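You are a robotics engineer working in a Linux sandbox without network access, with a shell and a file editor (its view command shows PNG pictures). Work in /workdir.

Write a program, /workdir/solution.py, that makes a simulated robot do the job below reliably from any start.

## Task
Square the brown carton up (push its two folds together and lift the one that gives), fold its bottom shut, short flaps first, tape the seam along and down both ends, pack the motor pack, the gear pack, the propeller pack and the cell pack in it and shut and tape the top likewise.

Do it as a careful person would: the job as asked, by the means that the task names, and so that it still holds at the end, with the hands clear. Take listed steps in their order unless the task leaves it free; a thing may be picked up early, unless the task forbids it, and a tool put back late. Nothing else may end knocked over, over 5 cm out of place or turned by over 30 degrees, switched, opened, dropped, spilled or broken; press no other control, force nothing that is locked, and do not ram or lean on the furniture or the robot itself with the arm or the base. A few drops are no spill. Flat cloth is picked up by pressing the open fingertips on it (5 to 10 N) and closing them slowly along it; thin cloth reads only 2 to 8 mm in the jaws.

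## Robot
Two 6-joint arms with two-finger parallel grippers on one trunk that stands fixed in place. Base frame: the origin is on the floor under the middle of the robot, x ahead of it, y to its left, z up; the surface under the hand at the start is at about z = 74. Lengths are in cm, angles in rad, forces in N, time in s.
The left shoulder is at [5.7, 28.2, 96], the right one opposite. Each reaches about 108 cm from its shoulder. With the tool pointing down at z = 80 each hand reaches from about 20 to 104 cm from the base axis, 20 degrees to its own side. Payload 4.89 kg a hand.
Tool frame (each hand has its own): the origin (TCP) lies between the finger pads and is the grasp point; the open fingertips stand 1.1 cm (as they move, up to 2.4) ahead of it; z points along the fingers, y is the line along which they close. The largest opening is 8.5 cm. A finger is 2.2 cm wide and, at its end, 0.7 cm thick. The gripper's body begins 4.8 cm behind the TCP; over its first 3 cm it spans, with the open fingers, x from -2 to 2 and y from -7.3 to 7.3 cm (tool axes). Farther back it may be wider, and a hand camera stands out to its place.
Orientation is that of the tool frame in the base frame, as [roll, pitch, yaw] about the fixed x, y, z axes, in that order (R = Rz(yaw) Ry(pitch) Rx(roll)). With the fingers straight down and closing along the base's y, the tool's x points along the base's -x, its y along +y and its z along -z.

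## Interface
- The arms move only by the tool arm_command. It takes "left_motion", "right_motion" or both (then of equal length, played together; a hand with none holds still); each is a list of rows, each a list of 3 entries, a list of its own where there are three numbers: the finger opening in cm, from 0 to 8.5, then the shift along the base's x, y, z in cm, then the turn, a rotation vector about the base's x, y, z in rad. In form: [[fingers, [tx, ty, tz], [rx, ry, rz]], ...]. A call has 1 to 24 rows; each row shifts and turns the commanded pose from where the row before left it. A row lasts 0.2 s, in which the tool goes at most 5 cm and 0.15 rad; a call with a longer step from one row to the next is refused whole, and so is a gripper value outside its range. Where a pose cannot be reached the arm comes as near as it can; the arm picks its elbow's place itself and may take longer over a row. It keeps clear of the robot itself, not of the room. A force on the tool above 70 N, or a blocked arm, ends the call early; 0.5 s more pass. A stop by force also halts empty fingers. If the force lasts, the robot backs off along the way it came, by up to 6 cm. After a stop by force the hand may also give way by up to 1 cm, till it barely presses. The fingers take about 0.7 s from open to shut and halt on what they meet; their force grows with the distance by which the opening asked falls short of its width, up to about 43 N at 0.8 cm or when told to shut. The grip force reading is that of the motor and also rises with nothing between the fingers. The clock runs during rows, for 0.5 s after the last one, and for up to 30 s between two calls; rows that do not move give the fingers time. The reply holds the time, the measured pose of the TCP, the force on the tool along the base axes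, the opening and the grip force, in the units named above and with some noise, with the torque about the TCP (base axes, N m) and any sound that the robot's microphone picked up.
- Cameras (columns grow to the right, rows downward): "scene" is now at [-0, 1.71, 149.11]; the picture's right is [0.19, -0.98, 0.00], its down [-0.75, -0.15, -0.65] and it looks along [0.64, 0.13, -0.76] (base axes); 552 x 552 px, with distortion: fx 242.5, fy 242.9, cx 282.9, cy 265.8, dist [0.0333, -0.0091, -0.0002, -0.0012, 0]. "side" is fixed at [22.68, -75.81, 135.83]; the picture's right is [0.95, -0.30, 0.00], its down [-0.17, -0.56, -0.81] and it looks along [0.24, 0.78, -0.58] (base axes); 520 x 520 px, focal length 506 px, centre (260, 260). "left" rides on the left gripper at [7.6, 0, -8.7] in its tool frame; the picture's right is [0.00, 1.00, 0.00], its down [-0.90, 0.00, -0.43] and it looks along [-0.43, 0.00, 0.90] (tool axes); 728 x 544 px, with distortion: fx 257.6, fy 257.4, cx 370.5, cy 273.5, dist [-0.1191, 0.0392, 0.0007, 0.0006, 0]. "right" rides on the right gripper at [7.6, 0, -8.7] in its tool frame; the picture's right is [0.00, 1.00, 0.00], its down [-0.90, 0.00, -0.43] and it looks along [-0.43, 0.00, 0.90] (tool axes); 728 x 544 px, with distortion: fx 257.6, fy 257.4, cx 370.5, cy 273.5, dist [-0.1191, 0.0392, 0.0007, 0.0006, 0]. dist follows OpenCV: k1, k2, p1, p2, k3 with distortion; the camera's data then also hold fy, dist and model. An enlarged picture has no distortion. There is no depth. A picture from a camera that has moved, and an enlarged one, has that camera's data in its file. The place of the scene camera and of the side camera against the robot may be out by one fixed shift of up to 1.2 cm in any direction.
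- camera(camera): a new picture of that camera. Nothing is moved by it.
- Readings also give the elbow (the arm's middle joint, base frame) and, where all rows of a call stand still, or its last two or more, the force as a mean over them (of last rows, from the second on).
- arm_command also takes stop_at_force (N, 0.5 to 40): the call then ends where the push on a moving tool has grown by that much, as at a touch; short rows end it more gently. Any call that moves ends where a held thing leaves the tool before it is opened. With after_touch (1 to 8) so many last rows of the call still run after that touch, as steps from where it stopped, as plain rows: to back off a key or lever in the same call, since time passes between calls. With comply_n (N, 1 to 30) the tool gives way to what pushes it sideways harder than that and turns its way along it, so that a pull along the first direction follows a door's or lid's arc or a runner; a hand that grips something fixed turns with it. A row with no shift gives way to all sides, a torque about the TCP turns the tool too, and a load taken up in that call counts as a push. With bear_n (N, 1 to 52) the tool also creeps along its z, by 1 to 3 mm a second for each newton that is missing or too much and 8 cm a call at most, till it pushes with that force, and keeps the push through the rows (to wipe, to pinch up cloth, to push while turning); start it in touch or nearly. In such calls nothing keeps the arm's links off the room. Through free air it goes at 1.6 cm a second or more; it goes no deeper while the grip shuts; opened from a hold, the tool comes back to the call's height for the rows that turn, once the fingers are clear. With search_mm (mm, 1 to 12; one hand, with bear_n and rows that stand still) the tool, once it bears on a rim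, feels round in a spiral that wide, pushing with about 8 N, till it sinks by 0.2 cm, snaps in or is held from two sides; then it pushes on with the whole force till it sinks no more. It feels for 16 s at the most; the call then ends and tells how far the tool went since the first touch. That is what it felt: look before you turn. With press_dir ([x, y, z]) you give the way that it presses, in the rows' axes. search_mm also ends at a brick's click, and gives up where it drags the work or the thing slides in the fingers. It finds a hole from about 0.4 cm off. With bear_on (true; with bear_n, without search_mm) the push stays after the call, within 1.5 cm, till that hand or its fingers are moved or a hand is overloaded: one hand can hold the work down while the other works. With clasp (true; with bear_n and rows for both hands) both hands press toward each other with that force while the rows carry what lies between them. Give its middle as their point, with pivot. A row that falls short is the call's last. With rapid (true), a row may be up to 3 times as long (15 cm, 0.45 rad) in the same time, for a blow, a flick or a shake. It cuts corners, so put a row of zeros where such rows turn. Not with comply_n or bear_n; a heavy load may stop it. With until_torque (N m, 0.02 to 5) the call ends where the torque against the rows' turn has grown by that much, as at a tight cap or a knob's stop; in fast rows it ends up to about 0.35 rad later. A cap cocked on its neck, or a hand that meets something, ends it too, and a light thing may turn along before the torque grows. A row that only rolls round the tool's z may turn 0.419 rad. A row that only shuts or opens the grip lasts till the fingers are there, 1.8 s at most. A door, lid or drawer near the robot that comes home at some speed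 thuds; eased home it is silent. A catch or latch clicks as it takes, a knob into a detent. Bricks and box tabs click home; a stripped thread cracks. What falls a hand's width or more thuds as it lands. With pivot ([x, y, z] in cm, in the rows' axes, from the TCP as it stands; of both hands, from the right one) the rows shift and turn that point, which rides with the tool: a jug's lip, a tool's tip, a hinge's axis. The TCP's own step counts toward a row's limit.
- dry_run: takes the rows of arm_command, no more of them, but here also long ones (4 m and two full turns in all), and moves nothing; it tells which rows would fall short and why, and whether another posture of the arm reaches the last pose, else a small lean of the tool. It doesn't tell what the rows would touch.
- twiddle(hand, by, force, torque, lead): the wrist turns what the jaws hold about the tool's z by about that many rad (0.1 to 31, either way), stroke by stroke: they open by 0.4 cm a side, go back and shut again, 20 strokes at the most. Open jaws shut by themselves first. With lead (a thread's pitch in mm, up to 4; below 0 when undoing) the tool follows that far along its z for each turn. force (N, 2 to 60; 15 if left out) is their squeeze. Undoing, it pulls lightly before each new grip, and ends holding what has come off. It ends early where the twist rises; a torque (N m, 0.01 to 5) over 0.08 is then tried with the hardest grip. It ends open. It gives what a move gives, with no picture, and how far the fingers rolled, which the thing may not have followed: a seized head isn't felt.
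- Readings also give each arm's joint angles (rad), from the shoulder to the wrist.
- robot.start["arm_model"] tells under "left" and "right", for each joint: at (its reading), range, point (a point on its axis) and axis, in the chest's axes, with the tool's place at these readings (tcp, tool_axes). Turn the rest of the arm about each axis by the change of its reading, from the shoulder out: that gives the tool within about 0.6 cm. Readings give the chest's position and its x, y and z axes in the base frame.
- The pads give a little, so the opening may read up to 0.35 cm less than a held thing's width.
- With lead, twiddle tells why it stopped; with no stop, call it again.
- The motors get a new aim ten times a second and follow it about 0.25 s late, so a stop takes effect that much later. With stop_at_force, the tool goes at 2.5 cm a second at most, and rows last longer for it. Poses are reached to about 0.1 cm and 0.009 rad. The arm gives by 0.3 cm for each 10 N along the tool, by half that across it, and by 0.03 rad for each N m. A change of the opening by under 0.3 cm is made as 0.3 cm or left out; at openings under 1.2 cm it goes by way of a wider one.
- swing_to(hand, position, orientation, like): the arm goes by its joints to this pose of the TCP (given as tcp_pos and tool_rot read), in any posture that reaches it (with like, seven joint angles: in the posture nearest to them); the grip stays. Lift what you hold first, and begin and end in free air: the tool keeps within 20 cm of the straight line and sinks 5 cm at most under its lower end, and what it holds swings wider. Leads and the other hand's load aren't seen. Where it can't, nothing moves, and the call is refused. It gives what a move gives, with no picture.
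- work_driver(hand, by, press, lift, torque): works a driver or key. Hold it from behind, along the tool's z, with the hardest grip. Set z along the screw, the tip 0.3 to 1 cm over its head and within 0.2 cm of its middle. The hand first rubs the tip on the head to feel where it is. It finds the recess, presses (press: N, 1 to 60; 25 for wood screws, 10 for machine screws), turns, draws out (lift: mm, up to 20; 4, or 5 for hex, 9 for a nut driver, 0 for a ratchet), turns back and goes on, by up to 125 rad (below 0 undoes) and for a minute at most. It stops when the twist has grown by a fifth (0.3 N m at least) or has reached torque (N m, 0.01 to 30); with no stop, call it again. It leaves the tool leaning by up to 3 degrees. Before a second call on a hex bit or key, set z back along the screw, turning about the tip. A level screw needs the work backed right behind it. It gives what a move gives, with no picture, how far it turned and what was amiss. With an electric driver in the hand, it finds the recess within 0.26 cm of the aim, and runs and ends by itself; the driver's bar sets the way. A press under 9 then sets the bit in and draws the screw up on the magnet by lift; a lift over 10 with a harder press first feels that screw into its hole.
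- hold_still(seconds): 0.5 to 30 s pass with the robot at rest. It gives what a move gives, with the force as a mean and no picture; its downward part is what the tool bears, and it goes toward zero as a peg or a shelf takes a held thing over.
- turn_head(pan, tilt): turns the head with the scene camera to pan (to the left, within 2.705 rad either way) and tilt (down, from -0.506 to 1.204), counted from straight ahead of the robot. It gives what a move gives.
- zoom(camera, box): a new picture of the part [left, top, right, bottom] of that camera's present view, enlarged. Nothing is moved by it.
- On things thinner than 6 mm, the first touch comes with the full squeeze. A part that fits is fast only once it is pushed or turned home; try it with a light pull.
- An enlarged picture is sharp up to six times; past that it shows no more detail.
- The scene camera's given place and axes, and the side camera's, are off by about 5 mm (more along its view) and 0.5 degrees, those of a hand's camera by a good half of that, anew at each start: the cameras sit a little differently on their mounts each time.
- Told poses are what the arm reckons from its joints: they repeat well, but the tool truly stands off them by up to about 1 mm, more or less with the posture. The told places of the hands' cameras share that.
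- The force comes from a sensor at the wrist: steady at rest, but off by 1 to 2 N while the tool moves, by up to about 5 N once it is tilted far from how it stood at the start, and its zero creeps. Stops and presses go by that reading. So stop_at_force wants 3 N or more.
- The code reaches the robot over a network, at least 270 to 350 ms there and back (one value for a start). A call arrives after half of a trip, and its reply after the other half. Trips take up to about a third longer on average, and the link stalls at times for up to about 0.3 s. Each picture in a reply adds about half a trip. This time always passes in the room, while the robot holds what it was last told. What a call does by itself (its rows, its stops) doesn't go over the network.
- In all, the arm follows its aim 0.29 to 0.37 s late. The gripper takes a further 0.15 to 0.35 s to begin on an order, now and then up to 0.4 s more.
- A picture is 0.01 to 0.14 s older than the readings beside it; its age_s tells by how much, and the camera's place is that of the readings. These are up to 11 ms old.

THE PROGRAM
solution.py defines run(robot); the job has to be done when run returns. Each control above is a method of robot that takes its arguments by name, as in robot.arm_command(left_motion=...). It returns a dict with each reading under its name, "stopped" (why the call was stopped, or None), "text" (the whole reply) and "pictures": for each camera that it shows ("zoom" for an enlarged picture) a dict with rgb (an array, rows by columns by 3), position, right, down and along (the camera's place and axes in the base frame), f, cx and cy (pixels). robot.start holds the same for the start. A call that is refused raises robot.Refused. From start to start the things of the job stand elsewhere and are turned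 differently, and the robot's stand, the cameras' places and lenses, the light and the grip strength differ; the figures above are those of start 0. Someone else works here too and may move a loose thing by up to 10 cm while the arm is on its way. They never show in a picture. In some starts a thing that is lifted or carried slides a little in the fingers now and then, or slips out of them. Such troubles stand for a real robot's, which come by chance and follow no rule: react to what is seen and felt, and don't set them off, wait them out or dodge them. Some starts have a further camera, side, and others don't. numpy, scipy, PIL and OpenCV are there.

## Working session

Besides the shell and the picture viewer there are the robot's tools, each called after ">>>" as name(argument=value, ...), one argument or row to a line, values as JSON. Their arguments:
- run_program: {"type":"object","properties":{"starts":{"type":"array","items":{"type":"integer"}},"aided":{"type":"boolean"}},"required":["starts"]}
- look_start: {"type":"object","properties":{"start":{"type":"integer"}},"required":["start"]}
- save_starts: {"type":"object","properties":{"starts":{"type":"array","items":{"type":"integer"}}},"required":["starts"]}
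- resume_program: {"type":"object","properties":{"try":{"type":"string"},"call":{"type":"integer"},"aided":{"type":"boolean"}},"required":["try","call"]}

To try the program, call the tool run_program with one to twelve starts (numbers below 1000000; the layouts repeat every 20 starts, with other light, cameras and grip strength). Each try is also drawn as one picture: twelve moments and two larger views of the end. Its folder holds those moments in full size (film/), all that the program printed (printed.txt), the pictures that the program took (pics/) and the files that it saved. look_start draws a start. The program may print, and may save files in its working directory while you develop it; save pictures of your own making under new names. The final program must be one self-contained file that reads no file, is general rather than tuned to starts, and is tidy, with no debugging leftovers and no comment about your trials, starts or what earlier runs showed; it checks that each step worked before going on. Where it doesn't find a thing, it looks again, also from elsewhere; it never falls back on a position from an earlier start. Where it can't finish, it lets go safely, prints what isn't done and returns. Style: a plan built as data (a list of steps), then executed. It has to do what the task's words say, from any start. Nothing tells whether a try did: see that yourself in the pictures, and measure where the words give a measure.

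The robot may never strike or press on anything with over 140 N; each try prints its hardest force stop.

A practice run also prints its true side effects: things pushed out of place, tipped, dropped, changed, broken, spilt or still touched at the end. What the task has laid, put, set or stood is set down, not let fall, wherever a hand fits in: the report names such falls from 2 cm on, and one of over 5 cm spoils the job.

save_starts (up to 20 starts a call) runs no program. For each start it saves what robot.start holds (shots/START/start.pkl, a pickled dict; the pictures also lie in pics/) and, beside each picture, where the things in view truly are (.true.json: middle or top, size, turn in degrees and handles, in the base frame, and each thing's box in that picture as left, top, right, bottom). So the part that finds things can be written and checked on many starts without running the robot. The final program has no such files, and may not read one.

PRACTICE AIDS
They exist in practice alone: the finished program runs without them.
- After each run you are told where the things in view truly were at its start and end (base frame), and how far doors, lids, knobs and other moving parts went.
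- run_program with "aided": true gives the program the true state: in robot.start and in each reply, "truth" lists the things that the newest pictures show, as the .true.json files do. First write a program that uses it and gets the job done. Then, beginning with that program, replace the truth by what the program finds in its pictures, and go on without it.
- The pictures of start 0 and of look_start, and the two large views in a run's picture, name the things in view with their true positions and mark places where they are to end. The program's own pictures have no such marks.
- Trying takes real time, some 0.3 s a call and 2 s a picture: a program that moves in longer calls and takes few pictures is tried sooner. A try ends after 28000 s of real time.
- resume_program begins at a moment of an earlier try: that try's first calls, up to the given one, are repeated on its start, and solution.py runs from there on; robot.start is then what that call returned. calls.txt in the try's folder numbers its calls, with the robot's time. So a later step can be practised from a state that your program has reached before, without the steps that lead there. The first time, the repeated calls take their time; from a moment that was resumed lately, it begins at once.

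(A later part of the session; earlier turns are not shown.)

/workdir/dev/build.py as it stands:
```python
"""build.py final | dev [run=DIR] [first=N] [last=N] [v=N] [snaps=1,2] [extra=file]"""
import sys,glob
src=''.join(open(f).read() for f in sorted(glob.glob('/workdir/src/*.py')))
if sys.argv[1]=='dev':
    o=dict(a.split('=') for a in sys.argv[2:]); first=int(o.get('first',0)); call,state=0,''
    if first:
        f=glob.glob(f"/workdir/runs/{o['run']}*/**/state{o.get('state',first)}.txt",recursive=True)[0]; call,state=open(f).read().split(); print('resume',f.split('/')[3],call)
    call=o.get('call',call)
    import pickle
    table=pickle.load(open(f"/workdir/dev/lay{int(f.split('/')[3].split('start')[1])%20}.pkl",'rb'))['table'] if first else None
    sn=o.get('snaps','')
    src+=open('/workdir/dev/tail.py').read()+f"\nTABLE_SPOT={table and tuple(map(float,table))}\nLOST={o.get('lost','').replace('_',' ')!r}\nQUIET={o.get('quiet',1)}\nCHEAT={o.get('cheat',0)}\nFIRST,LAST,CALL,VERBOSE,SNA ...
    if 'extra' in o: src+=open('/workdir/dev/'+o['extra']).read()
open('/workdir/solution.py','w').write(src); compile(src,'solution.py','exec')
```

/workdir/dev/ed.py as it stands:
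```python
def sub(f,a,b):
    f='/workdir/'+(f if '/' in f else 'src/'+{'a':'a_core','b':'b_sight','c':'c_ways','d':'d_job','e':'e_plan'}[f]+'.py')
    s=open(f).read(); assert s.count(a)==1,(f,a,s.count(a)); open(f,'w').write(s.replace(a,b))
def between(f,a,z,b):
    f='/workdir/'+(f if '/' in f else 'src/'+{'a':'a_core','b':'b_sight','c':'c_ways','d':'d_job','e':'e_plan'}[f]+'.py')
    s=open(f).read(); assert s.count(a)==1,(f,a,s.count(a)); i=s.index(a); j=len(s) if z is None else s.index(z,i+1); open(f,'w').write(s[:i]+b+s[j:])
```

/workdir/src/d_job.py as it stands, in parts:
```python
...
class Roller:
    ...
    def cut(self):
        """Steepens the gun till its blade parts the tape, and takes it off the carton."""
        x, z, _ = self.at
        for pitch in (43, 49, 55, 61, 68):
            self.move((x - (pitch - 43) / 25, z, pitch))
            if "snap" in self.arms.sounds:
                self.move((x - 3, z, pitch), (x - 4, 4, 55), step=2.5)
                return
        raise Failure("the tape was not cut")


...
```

```bash
cd /workdir && ls runs/085_start120 | head -20 && sed -n 1,5p runs/085_start120/calls.txt && grep -n -i "snap" runs/085_start*/printed.txt | cut -c1-200 | head -50; cat dev/tail.py
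```

```text
calls.txt
film
film.png
pics
printed.txt
see009.pkl
see019.pkl
see034.pkl
see044.pkl
see055.pkl
see071.pkl
see082.pkl
see085.pkl
see147.pkl
see150.pkl
see152.pkl
see155.pkl
see167.pkl
see178.pkl
see189.pkl
1 2.2 s arm_command
2 6.1 s arm_command
3 7.6 s turn_head
4 7.9 s camera
5 8.6 s camera
runs/085_start120/printed.txt:34:  137 329s move:1252 r3 l[-0.3 -1.8 13.8] R[-4.2 -1.3 -2.2]w2.23 [-12.03  -5.8   49.  ] heard: snap
runs/085_start120/printed.txt:97:  325 795s move:1252 r3 l[-2.2 -1.6 12.6] R[5.6 -2.3 -4.4]w2.23 [11.02 -4.07 95.  ] heard: rip, snap, rip
runs/085_start120/printed.txt:98:  352 840s move:1252 r2 l[0.6 0.4 13.9] R[-5.3 -2.3 -1.1]w2.21 [-11.49  -5.8   35.  ] heard: snap, rip
runs/085_start120/printed.txt:99:  354 844s move:1252 r7 l[0.3 -0.5 13.5] R[0.0 -2.2 -3.7]w2.21 [-15.49   4.    55.  ] heard: snap
runs/085_start122/printed.txt:51:  173 443s move:1252 r3 l[0.7 0.1 12.2] R[-2.8 -0.5 -4.3]w2.20 [-12.1  -5.8  49. ] heard: snap
runs/085_start122/printed.txt:120:  391 1037s move:1252 r3 l[-0.0 -2.7 13.3] R[4.9 -0.1 -5.0]w2.24 [10.94 -4.07 95.  ] heard: rip, snap, rip
runs/085_start122/printed.txt:121:  418 1083s move:1252 r2 l[0.1 -1.0 14.0] R[-4.9 -1.5 -1.5]w2.20 [-11.87  -5.8   35.  ] heard: snap, rip
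runs/085_start122/printed.txt:122:  420 1088s move:1252 r7 l[0.1 -0.8 14.2] R[-1.0 -0.4 -3.8]w2.20 [-15.87   4.    55.  ] heard: snap
runs/085_start127/printed.txt:32:  133 317s move:1252 r3 l[1.9 -2.4 12.0] R[-1.2 -2.0 -1.5]w2.20 [-11.99  -5.8   49.  ] heard: snap
runs/085_start127/printed.txt:94:  319 782s move:1252 r3 l[1.9 -2.8 12.0] R[6.0 0.7 -1.6]w2.20 [11.21 -4.07 95.  ] heard: rip, snap, rip
runs/085_start127/printed.txt:95:  350 832s move:1252 r2 l[2.0 -0.5 13.8] R[-3.3 -0.7 1.7]w2.20 [-11.82  -5.8   35.  ] heard: snap, rip
runs/085_start127/printed.txt:96:  352 836s move:1252 r7 l[1.2 -1.1 13.2] R[1.3 -0.7 -0.6]w2.20 [-15.82   4.    55.  ] heard: snap
runs/085_start131/printed.txt:37:  142 345s move:1252 r3 l[1.3 1.4 13.0] R[-1.5 1.6 -1.2]w2.21 [-12.59  -5.8   55.  ] heard: snap
runs/085_start131/printed.txt:98:  334 841s move:1252 r3 l[0.3 -0.5 12.1] R[5.9 1.5 -3.3]w2.21 [11.08 -4.07 95.  ] heard: rip, snap, rip
runs/085_start131/printed.txt:99:  362 888s move:1252 r2 l[2.0 2.1 13.5] R[-2.9 2.1 0.5]w2.21 [-11.75  -5.8   35.  ] heard: snap, rip
runs/085_start131/printed.txt:100:  364 893s move:1252 r7 l[1.7 2.1 13.4] R[0.9 2.2 -1.7]w2.21 [-15.75   4.    55.  ] heard: snap
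runs/085_start136/printed.txt:30:  87 snap 
runs/085_start136/printed.txt:52:  180 494s move:1252 r3 l[1.7 -0.4 13.4] R[-3.0 -1.7 -7.0]w2.20 [-12.18  -5.8   49.  ] heard: snap
runs/085_start136/printed.txt:113:  390 snap 
runs/085_start136/printed.txt:126:  426 1096s move:1252 r3 l[0.6 -0.4 11.8] R[4.5 -2.5 -8.9]w2.20 [11.46 -4.07 95.  ] heard: rip, snap, rip
runs/085_start136/printed.txt:128:  457 1150s move:1252 r2 l[1.0 0.8 12.9] R[-7.3 -3.1 -5.0]w2.20 [-11.67  -5.8   35.  ] heard: snap, rip
runs/085_start136/printed.txt:129:  459 1154s move:1252 r7 l[1.0 0.7 13.2] R[-0.4 -2.3 -8.1]w2.20 [-15.67   4.    55.  ] heard: snap
runs/085_start138/printed.txt:32:  128 306s move:1252 r3 l[2.1 0.5 15.5] R[-1.7 -1.1 -6.5]w2.20 [-12.37  -5.8   49.  ] heard: snap
runs/085_start138/printed.txt:89:  311 766s move:1252 r3 l[2.8 -1.1 11.6] R[4.4 0.9 -6.6]w2.20 [11.05 -4.07 95.  ] heard: rip, snap, rip
runs/085_start138/printed.txt:90:  339 812s move:1252 r2 l[2.5 2.7 13.6] R[-4.7 -1.2 -3.9]w2.20 [-11.83  -5.8   35.  ] heard: snap, rip
runs/085_start138/printed.txt:91:  341 817s move:1252 r7 l[2.1 2.4 13.6] R[0.2 -0.3 -6.3]w2.20 [-15.83   4.    55.  ] heard: snap


# ================= development tail
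import re, os, pickle, base64, time, traceback, inspect
np.set_printoptions(precision=2, suppress=True, linewidth=200)
class Proxy:
    def __init__(s, robot, n):
        s.r_last, s.reply = [], None; s.r, s.n, s.start, s.Refused, s.T, s.clock = robot, n, robot.start, robot.Refused, {}, robot.start.get('clock', 0)
    def __getattr__(s, name):
        f = getattr(s.r, name)
        def call(**kw):
            r = f(**kw); s.n += 1; s.clock = r.get('clock', s.clock)
            for t in r.get('truth') or []: s.T[t['name'].replace('brown carton ', '')] = dict(t, n=s.n)
            if name == 'arm_command' and VERBOSE:
                fr = [x for x in inspect.stack()[1:6] if x.function not in ('follow', 'grip', 'follow_gently', 'slipping')][0]
                o = f'  {s.n} {s.clock:.0f}s {fr.function}:{fr.frame.f_locals.get("name", fr.lineno)} r{max(len(v) for k, v in kw.items() if k.endswith("motion"))}'
                for h in HANDS:
                    f3 = np.array(r[h + "_wrist_force"]) @ (JOB.carton.pose[:3, :3] if JOB.carton else np.eye(3))
                    o += f' {h[0].upper() if h + "_motion" in kw else h[0]}[{f3[0]:.1f} {f3[1]:.1f} {f3[2]:.1f}]' + (f'w{r[h + "_gripper_width"]:.2f}' if h + '_motion' in kw else '')
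                if fr.function == 'move': o += ' ' + str(np.array(fr.frame.f_locals['stations'][-1], float))
                if r['stopped']: o += ' STOP ' + r['stopped'][11:60]
                o += ''.join(' ' + l for l in r['text'].splitlines() if l.startswith('heard'))
                if VERBOSE > 1 or r['stopped'] or ('heard' in o and not o.endswith('heard: rip')): print(o)
                s.last = (getattr(s, 'r_last', [])[-2:] + [o]); s.r_last = s.last; s.reply = r
            return r
        return call
JOB = None; STEP = [0]
def fresh(): return {k: t for k, t in JOB.robot.T.items() if t['n'] > JOB.robot.n - 4}
def true_error(pose):
    T = fresh(); inv = np.linalg.inv(pose); o = ''
    for k, nm in (('brown carton', 'F'), ('back wall', 'B'), ('left wall', 'L'), ('right wall', 'R')):
        if k in T: o += f" {nm}{carried(inv, np.array(T[k]['centre'], float))}"
    if 'brown carton' in T: o += f" dyaw {(T['brown carton']['yaw'] - yaw_of(pose) + 90) % 180 - 90:.1f}"
    return o + ' ' + ' '.join(sorted(''.join(w[0] for w in k.split()) + f"={t['now']:.0f}" for k, t in T.items() if 'now' in t and abs(t['now']) > 3))
def true_pose(c):
    T = fresh(); f = T.get('brown carton')
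    if not f: return None
    y0 = yaw_of(c.pose); yaw = y0 + (f['yaw'] - y0 + 90) % 180 - 90
    if c.turns is None: return place(*f['centre'][:2], yaw) @ shift(-7.5)
    for a, b in (('left wall', 'right wall'), ('brown carton', 'back wall')):
        if a in T and b in T: return place(*(np.array(T[a]['centre'][:2]) + T[b]['centre'][:2]) / 2, yaw)
    return place(*f['centre'][:2], yaw) @ shift(-1.3 * (c.turns == 0), {1: -7.5, 3: 7.5}.get(c.turns, 0))
_init = View.__init__
def init(self, picture, balls=(), hulls=()):
    _init(self, picture, balls, hulls); self.raw = (dict(picture, rgb=cv2.imencode('.png', np.ascontiguousarray(picture['rgb']))[1]), balls, hulls)
View.__init__ = init
def dump(views, who, tp, a, k):
    c = JOB.carton
    pickle.dump(dict(views=[(dict(v.raw[0], position=v.position), *v.raw[1:]) for v in views], who=who, true=tp, T=fresh(), carton=c and (c.pose, c.turns, c.folds), args=a, kw=k, step=STEP[0], keys=JOB.arms.keys), open(f'see{JOB.robot.n:03d}.pkl', 'wb'))
def brief(v): return '[' + ' '.join(f'{x:.1f}' for x in v) + ']'
_cfind = Carton.find
def cfind(self, views, *a):
    pose, fit = _cfind(self, views, *a); tp = true_pose(self)
    print(f'  {JOB.robot.n} carton {self.turns},{self.folds} moved {brief(spot_of(np.linalg.inv(self.pose) @ pose))} fit {fit:.2f}' + ('' if tp is None else f' err {brief(spot_of(np.linalg.inv(tp) @ pose))} ' + true_error(pose).split('dyaw')[-1].split(' ', 2)[-1]))
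    dump(views, 'carton', tp, a, {})
    return (tp, 1.0) if CHEAT and tp is not None else (pose, fit)
Carton.find = cfind
def thing_error(name, pose):
    t = fresh().get('blue tape gun' if name == GUN else name)
    if not t: return ''
    c = carried(pose, vec(9.45, 1.7, 2.9) * (name == GUN)); m = 360 if name == GUN else 180
    return f" err {brief(c - t['centre'])} {(yaw_of(pose) - t['yaw'] + m / 2) % m - m / 2:.0f} tilt {np.degrees(np.arccos(min(1, pose[2, 2]))):.0f}/{t.get('tilt', 0)}"
_find = Look.find
def find(self, views, *a, **k):
    pose, fit = _find(self, views, *a, **k); fr = inspect.stack()[1]; who = fr.function
    if who == '<genexpr>': return pose, fit
    name = next((k for L in (LOOKS, FALLEN_LOOKS) for k, l in L.items() if l is self), "") or fr.frame.f_locals.get("name", "")
    o = f'  {JOB.robot.n} {who} {name} {brief(spot_of(pose))} fit {fit:.2f}' + thing_error(name, pose)
    if who == 'calibrate': o = f'  calibrate {(np.linalg.inv(a[0]) @ pose)[:3, 3]} {fit:.2f}'
    elif who not in ('survey', 'search_for', 'ready_pack'): dump(views, who + ' ' + name, None, a, k)
    if who not in ('survey', 'ready_pack') or VERBOSE > 1 or fit < 0.25: print(o)
    return pose, fit
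Look.find = find
_ff = Look.find_fallen
def find_fallen(self, views, *a):
    pose, fit = _ff(self, views, *a); name = next(k for k, l in FALLEN_LOOKS.items() if l is self)
    print(f'  {JOB.robot.n} fallen {name} views {len(views)} reach {a[1]} {brief(pose[:3, 3])} up {brief(pose[2, :3])} fit {fit:.2f}' + thing_error(name, pose)); dump(views, 'fallen ' + name, None, a, {})
    return pose, fit
Look.find_fallen = find_fallen
_gs = grasp_seen
def grasp_seen(view, tool, grasp):
    G, fit = _gs(view, tool, grasp); g = grasp @ np.linalg.inv(G); t = fresh().get('blue tape gun')
    e = brief(carried(np.linalg.inv(tool @ np.linalg.inv(G)), np.array(t['centre'], float)) - (9.45, 1.7, 2.9)) if t else ''
    print(f'  {JOB.robot.n} grasp slide {carried(g, grasp[:3, 3])[0] - grasp[0, 3]:.1f} turn {np.degrees(np.arctan2(-g[2, 0], g[0, 0])):.1f} fit {fit:.2f} err {e}')
    return G, fit
_search = search
def search(room_of, *a, **k):
    s, m = _search(room_of, *a, **k)
    if m < 0.3 and inspect.stack()[1].function not in ('best_rest',) or inspect.stack()[1].function in ('room_at_best_places', 'drag'): print(f'  search {inspect.stack()[1].function} {s.round(0)} room {m:.1f} at {room_of(*s).argmin()}')
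    return s, m
def snap(job, size=50, at=None):
    c = job.robot.camera(camera='scene')['pictures']['scene'] if not hasattr(job, 'cam') else job.cam
    job.cam = {k: c[k] for k in ('position', 'right', 'down', 'along', 'f', 'cx', 'cy')}
    d = (job.carton.pose[:3, 3] + Z * 12 if at is None else at) - np.array(c['position']); zc = d @ c['along']
    u, v, k = c['cx'] + c['f'] * (d @ c['right']) / zc, c['cy'] + c['f'] * (d @ c['down']) / zc, c['f'] * size / 2 / zc
    job.robot.zoom(camera='scene', box=[int(max(0, u - k)), int(max(0, v - k)), int(min(551, u + k)), int(min(551, v + k))])
    print(f'  {job.robot.n} snap' + true_error(job.carton.pose))
_run, _Job = run, Job
class Stop(BaseException): pass
def wrap(number, step):
    action = step.action
    def act(job, *a):
        if number < FIRST and not STEP[0]: return
        if number >= LAST: raise Stop
        STEP[0] = number; print(f'#{number} {step.what} @{job.robot.n} {job.robot.clock:.0f}s')
        st = {k: v for k, v in job.__dict__.items() if k not in ('robot', 'arms', 'carton', 'cam')}
        if job.carton:
            st.update(keys=job.arms.keys, loads=job.arms.loads, carton=(job.carton.pose, job.carton.turns, job.carton.folds))
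            open(f'state{number}' + ('_%d' % job.robot.n if os.path.exists(f'state{number}.txt') else '') + '.txt', 'w').write(f'{job.robot.n} ' + base64.b64encode(pickle.dumps(st)).decode())
        try: action(job, *a)
        except Failure as e:
            if not isinstance(e, Slip) and job.robot.reply:
                print('  LAST' + '\n  LAST'.join(job.robot.r_last)); print('  LAST ' + ' '.join(f'{x.name}:{x.lineno}' for x in traceback.extract_tb(e.__traceback__)[1:]))
                if 'short of' in str(e): print('  LAST ' + ' | '.join(l[:150] for l in job.robot.reply['text'].splitlines() if not re.match(r'(left|right)_(?!joint)|chest|head|clock', l)))
            if job.carton and VERBOSE: snap(job)
            raise
        if number in SNAPS: snap(job)
    step.action = act
def run(robot):
    global JOB, Job
    JOB = job = _Job(Proxy(robot, CALL)); Job = lambda robot: job
    if STATE:
        st = pickle.loads(base64.b64decode(STATE)); job.arms.keys, job.arms.loads = st.pop('keys'), st.pop('loads')
        c = st.pop('carton'); job.carton = Carton(c[0], c[1], c[2] or 0); job.__dict__.update(st)
        if LOST:
            job.arms.keys = Arms(robot).keys; job.arms.loads = {h: NO_LOAD for h in HANDS}; job.held = None
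            job.things[LOST] = job.arms.pose(hand_for(LOST)); job.unsure.add(LOST); job.homes.setdefault(LOST, job.things[LOST])
            if job.unloaded is None: job.see_carton(in_doubt=True)
        job.things.setdefault('table', place(*TABLE_SPOT))
        for d in (job.things, job.places):
            if 'gun' in d: d[GUN] = d.pop('gun')
    for number, step in enumerate(PLAN): wrap(number, step)
    try: _run(job.robot)
    except Stop: pass
    except Exception: print(traceback.format_exc()[-900:])
    print(f'END @{job.robot.n} {job.robot.clock:.0f}s')
    if QUIET: print(' ' * 1500)
```

```bash
cd /workdir && python3 - <<'E'
exec(open('dev/ed.py').read())
sub('d','''        x, z, _ = self.at
        for pitch in (43,''','''        x, z, _ = self.at
        del self.arms.sounds[:-1]    # only the last sound tells whether the strip still hangs on the roll
        for pitch in (43,''')
E
python3 dev/build.py dev run=085_start120 first=38 v=2 last=41
```

```text
resume 085_start120 314
```

>>> resume_program(
  try="085_start120",
  call=314,
)

```text
start 120: the program ran to its end; ended at 883 s after 54 calls; force stops 0; side effects: none; picture: runs/086_start120/film.png
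truly, at the start (base frame, cm): brown carton middle [42.0, -12.7, 74.2], turned -119.0 degrees; motor pack middle [53.4, 13.5, 75.9], turned 118.0 degrees; brown carton inside top [38.5, -10.8, 81.8], turned -119.0 degrees; gear pack middle [61.4, 17.7, 75.7], turned 118.0 degrees; propeller pack middle [47.8, 24.1, 75.6], turned 118.0 degrees; cell pack middle [55.8, 28.3, 76.0], turned 118.0 degrees; packing tray middle [54.6, 20.9, 74.7], turned 28.0 degrees; carton leaflet middle [76.3, -17.8, 87.3], turned -92.0 degrees; brown carton left top flap middle [50.4, -13.9, 74.8], turned to 0.0 degrees (shut 90.0, open 0.0); brown carton front top flap middle [49.3, -16.7, 74.2], turned to 0.0 degrees (shut 90.0, open 0.0); brown carton back top flap middle [42.1, -29.9, 75.1], turned to 0.0 degrees (shut 90.0, open 0.0); brown carton left wall middle [43.4, -10.1, 74.8], turned to 2.0 degrees (shut 90.0, open 0.0); brown carton right top flap middle [40.3, -32.3, 74.4], turned to -0.0 degrees (shut 90.0, open 0.0); brown carton back wall middle [34.7, -25.8, 75.1], turned to 178.0 degrees (shut 90.0, open 0.0); brown carton right wall middle [33.3, -28.4, 74.4], turned to 2.0 degrees (shut 90.0, open 0.0); blue tape gun middle [44.4, -49.2, 76.9], turned -9.0 degrees
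truly, at the end (base frame, cm): brown carton middle [49.2, -18.8, 78.7], turned -112.0 degrees; motor pack middle [43.4, -11.8, 76.2], turned 69.0 degrees; brown carton inside top [42.0, -15.9, 74.8], turned -112.0 degrees; gear pack middle [40.3, -20.5, 76.0], turned 69.0 degrees; propeller pack middle [43.3, -11.9, 78.9], turned 69.0 degrees; cell pack middle [40.3, -20.1, 78.9], turned 67.0 degrees; brown carton right top flap middle [39.2, -22.5, 82.9], turned to 89.9 degrees (shut 90.0, open 0.0); brown carton back top flap middle [38.2, -15.1, 83.3], turned to 90.2 degrees (shut 90.0, open 0.0); brown carton right wall middle [38.0, -26.1, 78.7], turned to 87.6 degrees (shut 90.0, open 0.0); brown carton front top flap middle [45.6, -17.4, 83.3], turned to 90.2 degrees (shut 90.0, open 0.0); brown carton left top flap middle [44.6, -9.9, 82.9], turned to 89.9 degrees (shut 90.0, open 0.0); brown carton left wall middle [45.9, -6.3, 78.7], turned to 87.6 degrees (shut 90.0, open 0.0); brown carton back wall middle [34.7, -13.7, 78.7], turned to 92.4 degrees (shut 90.0, open 0.0); brown carton right bottom flap middle [39.2, -22.5, 74.5], turned to 89.7 degrees (shut 90.0, open 0.0); brown carton back bottom flap middle [38.2, -15.1, 74.2], turned to 90.0 degrees (shut 90.0, open 0.0); brown carton front bottom flap middle [45.6, -17.4, 74.2], turned to 90.0 degrees (shut 90.0, open 0.0)
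truly, parts that move: brown carton left top flap turns from 90 (shut) to 0 (open) degrees: 0 at the start, 0 to 100.6 on the way, 89.9 at the end; brown carton front top flap turns from 90 (shut) to 0 (open) degrees: 0 at the start, -16 to 90.3 on the way, 90.2 at the end; brown carton back top flap turns from 90 (shut) to 0 (open) degrees: 0 at the start, 0 to 90.2 on the way, 90.2 at the end; brown carton left wall turns from 90 (shut) to 0 (open) degrees: 2 at the start, 2 to 135 on the way, 87.6 at the end; brown carton right top flap turns from 90 (shut) to 0 (open) degrees: -0 at the start, -0 to 99.8 on the way, 89.9 at the end; brown carton back wall turns from 90 (shut) to 0 (open) degrees: 178 at the start, 45 to 178 on the way, 92.4 at the end; brown carton right wall turns from 90 (shut) to 0 (open) degrees: 2 at the start, 2 to 135 on the way, 87.6 at the end; brown carton back bottom flap turns from 90 (shut) to 0 (open) degrees: 0 at the start, -13.4 to 90.3 on the way, 90 at the end
TOP row 3 (left hand): the held thing left the tool; 
  356 847s tape:2034 r3 L[-1.0 -0.9 1.0]w6.07 r[-0.1 -2.3 -3.6]
#39 put the tape gun back after the top @356 847s
  357 850s travel:445 r10 l[-0.9 -0.7 1.2] R[1.0 -2.0 -3.8]w2.21
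  358 grasp slide 0.0 turn 1.5 fit 0.70 err 
  359 861s lay_gun_down:1983 r19 l[-0.7 -0.6 1.1] R[1.0 -0.3 -4.1]w2.21
  360 862s set_down:tape gun r8 l[-1.1 -0.8 0.9] R[0.3 -0.4 -4.8]w2.21 STOP row 4 (right hand): the force on the tool changed
  361 864s release:396 r1 l[-1.0 -0.7 0.9] R[0.3 -0.1 -0.9]w6.05
  362 866s set_down:tape gun r4 l[-0.5 -0.9 0.7] R[0.6 -0.1 -0.6]w6.07
  363 see_thing tape gun [33.9 -49.1 -9.8] fit 0.47
#40 check the top's tape @363 866s
  364 874s travel:445 r24 L[-0.9 0.5 1.2]w8.49 r[0.4 -0.4 -0.8]
  365 877s travel:445 r13 L[-1.7 0.4 1.3]w8.49 r[0.1 0.2 -0.4]
  366 carton 3,4 moved [-0.2 0.0 -0.3] fit 0.41
  367 882s travel:445 r13 l[-1.4 0.4 1.8] R[0.1 -0.8 -0.2]w8.51
  368 carton 3,4 moved [-0.2 0.1 0.3] fit 0.48
END @368 882s
```

```bash
cd /workdir && grep -n "move:\|tape:" runs/086_start120/printed.txt | cut -c1-170
```

```text
5:  318 787s move:1252 r5 l[-2.1 -1.7 14.1] R[0.8 -2.3 -3.5]w2.21 [13.07 -5.8  95.  ]
6:  319 788s move:1252 r2 l[-1.2 -1.9 14.0] R[1.2 -2.4 -3.9]w2.21 [12.18 -5.8  95.  ]
7:  320 790s move:1252 r1 l[-1.7 -2.1 13.8] R[2.5 -2.9 -4.2]w2.21 [11.83 -5.8  95.  ]
8:  321 791s move:1252 r1 l[-1.7 -2.1 14.1] R[4.5 -2.6 -3.8]w2.21 [11.48 -5.8  95.  ]
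9:  322 792s move:1252 r1 l[-2.1 -2.0 13.8] R[5.5 -2.2 -3.3]w2.21 [11.22 -5.8  95.  ] heard: rip
10:  323 793s move:1252 r1 l[-1.9 -2.0 13.7] R[6.2 -2.3 -3.4]w2.21 [11.08 -5.8  95.  ]
11:  324 795s move:1252 r3 l[-1.9 -1.7 14.2] R[5.2 -1.7 -3.5]w2.23 [11.05 -4.07 95.  ] heard: rip, snap, rip
12:  325 796s move:1252 r3 l[-1.9 -2.0 13.8] R[5.8 -2.4 -4.4]w2.23 [10.99 -2.33 95.  ] heard: rip
13:  326 798s move:1252 r3 l[-1.9 -2.5 13.8] R[5.9 -2.7 -4.3]w2.23 [10.95 -0.6  95.  ] heard: rip
14:  327 800s move:1252 r7 l[-1.3 -2.0 14.0] R[0.9 -2.9 -3.3]w2.21 [10.   1.7 90. ] heard: rip
17:  330 804s move:1252 r1 l[-2.0 -2.0 10.0] R[1.0 -2.2 -3.6]w2.21 [10.    1.44 90.  ]
18:  331 805s move:1252 r1 l[-2.0 -1.5 10.1] R[1.0 -2.4 -3.5]w2.21 [10.    1.18 90.  ]
19:  332 806s move:1252 r1 l[-2.5 -2.2 10.0] R[-0.0 -2.1 -3.0]w2.21 [10.    0.92 90.  ]
20:  333 807s move:1252 r1 l[-2.4 -2.7 9.7] R[1.2 -1.8 3.3]w2.21 [10.    0.68 90.  ]
21:  334 808s move:1252 r2 l[-2.4 -2.0 9.7] R[1.8 -2.2 6.3]w2.21 [ 9.2   0.63 89.  ]
22:  335 810s move:1252 r3 l[-2.0 -2.2 9.5] R[1.9 -2.7 4.1]w2.21 [ 7.6   0.64 87.  ] heard: rip
23:  336 811s move:1252 r2 l[-2.7 -2.7 9.6] R[2.2 -2.2 8.6]w2.21 [ 6.    0.61 86.  ] heard: rip
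26:  339 817s move:1252 r5 l[0.2 -0.2 9.5] R[1.9 -2.4 4.2]w2.21 [ 4.    0.68 79.  ] heard: rip
27:  340 819s move:1252 r5 l[0.1 -0.1 10.0] R[1.9 -1.5 7.6]w2.21 [ 2.    0.65 73.  ] heard: rip
28:  341 821s move:1252 r5 l[0.6 -0.3 9.7] R[1.1 -1.8 4.4]w2.21 [-1.    0.69 70.  ] heard: rip
29:  342 823s move:1252 r5 l[0.5 0.1 10.0] R[1.6 -2.9 4.4]w2.21 [-4.    0.67 67.  ] heard: rip
30:  343 825s move:1252 r7 l[0.4 0.1 10.0] R[1.2 -2.5 3.8]w2.21 [-7.    0.64 57.  ] heard: rip
31:  344 828s move:1252 r7 l[-0.4 -0.8 9.3] R[1.0 -1.9 3.6]w2.21 [-9.8   0.61 47.  ] heard: rip
33:  346 832s move:1252 r13 l[0.4 0.6 13.6] R[0.4 -2.2 -2.9]w2.21 [-13.28  -1.2   35.  ]
34:  347 833s move:1252 r2 l[-0.3 0.1 13.3] R[-0.7 -2.1 -2.7]w2.21 [-12.18  -1.2   35.  ]
35:  348 835s move:1252 r1 l[0.3 -0.7 13.0] R[-4.9 -2.4 -1.6]w2.21 [-11.83  -1.2   35.  ] heard: rip
36:  349 836s move:1252 r2 l[0.6 0.7 13.9] R[-4.5 -1.2 -1.8]w2.21 [-11.8   -2.73  35.  ] heard: rip
37:  350 837s move:1252 r2 l[0.6 0.8 14.1] R[-4.6 -2.0 -1.5]w2.21 [-11.75  -4.27  35.  ] heard: rip
38:  351 838s move:1252 r2 l[0.4 0.3 14.1] R[-6.7 -2.3 -0.5]w2.21 [-11.72  -5.8   35.  ] heard: snap, rip
39:  352 840s move:1252 r4 l[0.0 -0.3 13.2] R[-4.3 -1.3 -3.5]w2.21 [-11.72  -5.8   43.  ]
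40:  353 842s move:1252 r3 l[0.4 0.6 14.4] R[-3.3 -1.9 -3.4]w2.21 [-11.96  -5.8   49.  ] heard: snap
41:  354 844s move:1252 r7 l[0.4 -0.4 13.2] R[0.1 -2.0 -4.0]w2.21 [-15.72   4.    55.  ]
42:  355 846s tape:2034 r5 L[-0.9 -1.0 0.7]w5.80 r[0.5 -1.7 -4.2] STOP row 3 (left hand): the held thing left the tool; 
43:  356 847s tape:2034 r3 L[-1.0 -0.9 1.0]w6.07 r[-0.1 -2.3 -3.6]
```

```bash
cd /workdir && cp -r src backup/src_086 && python3 dev/build.py final && wc -l solution.py && grep -n -i "trial\|debug\|start [0-9]\|run [0-9]\|TODO\|open(\|truth\|pickle" solution.py; grep -n "print(" solution.py; cat dev/sheet.py; ls runs/085_start120/pics | head -8; ls runs/085_start120/pics | wc -l
```

```text
2227 solution.py
1956:                print(f"Could not lay the tape gun down: {slip}.")
2215:            print(f"Could not {step.what}: {failure}.")
2227:    print("Not done: " + "; ".join(undone) + "." if undone else "Done.")
"""sheet.py RUN : for each start of a run, the hand cameras' tape pictures (bottom, top) and the end view"""
import sys,glob,json,cv2,numpy as np,os
rows=[]
for d in sorted(x for r in sys.argv[1:] for x in glob.glob(f'/workdir/runs/{r}*')):
    P=[(int(os.path.basename(f).split('_')[0]),os.path.basename(f).split('_')[1][:-4],f) for f in glob.glob(d+'/pics/*.png')]; P.sort()
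    def cam(f): return json.load(open(f[:-4]+'.json'))
    pairs=[]
    for a,b in zip(P,P[1:]):
        if (a[1],b[1])==('left','right') and b[0]-a[0]>1:
            A,B=cam(a[2]),cam(b[2]); g=np.linalg.norm(np.array(A['position'])-B['position'])
            if 30<g<75 and abs(A['position'][2]-B['position'][2])<12 and max(A['position'][2],B['position'][2])<126: pairs.append((a[2],b[2]))
    print(os.path.basename(d),[(os.path.basename(a)[:3],os.path.basename(b)[:3]) for a,b in pairs])
    fs=[*(pairs[-2] if len(pairs)>1 else (None,None)),*pairs[-1]] if pairs else [None]*4
    T=[cv2.resize(cv2.imread(f)[150:400,240:500],(200,192),interpolation=cv2.INTER_AREA) if f else np.zeros((192,200,3),np.uint8) for f in fs]
    cv2.putText(T[0],d.split('start')[1],(4,20),0,0.7,(255,255,255),2); rows.append(np.hstack(T))
if len(rows)>4:
    if len(rows)%2: rows.append(rows[0]*0)
    rows=[np.hstack(rows[i:i+2]) for i in range(0,len(rows),2)]
cv2.imwrite('/workdir/pics/m.png',np.vstack(rows))
000_left.json
000_left.png
000_right.json
000_right.png
000_scene.json
000_scene.png
000_side.json
000_side.png
138
```

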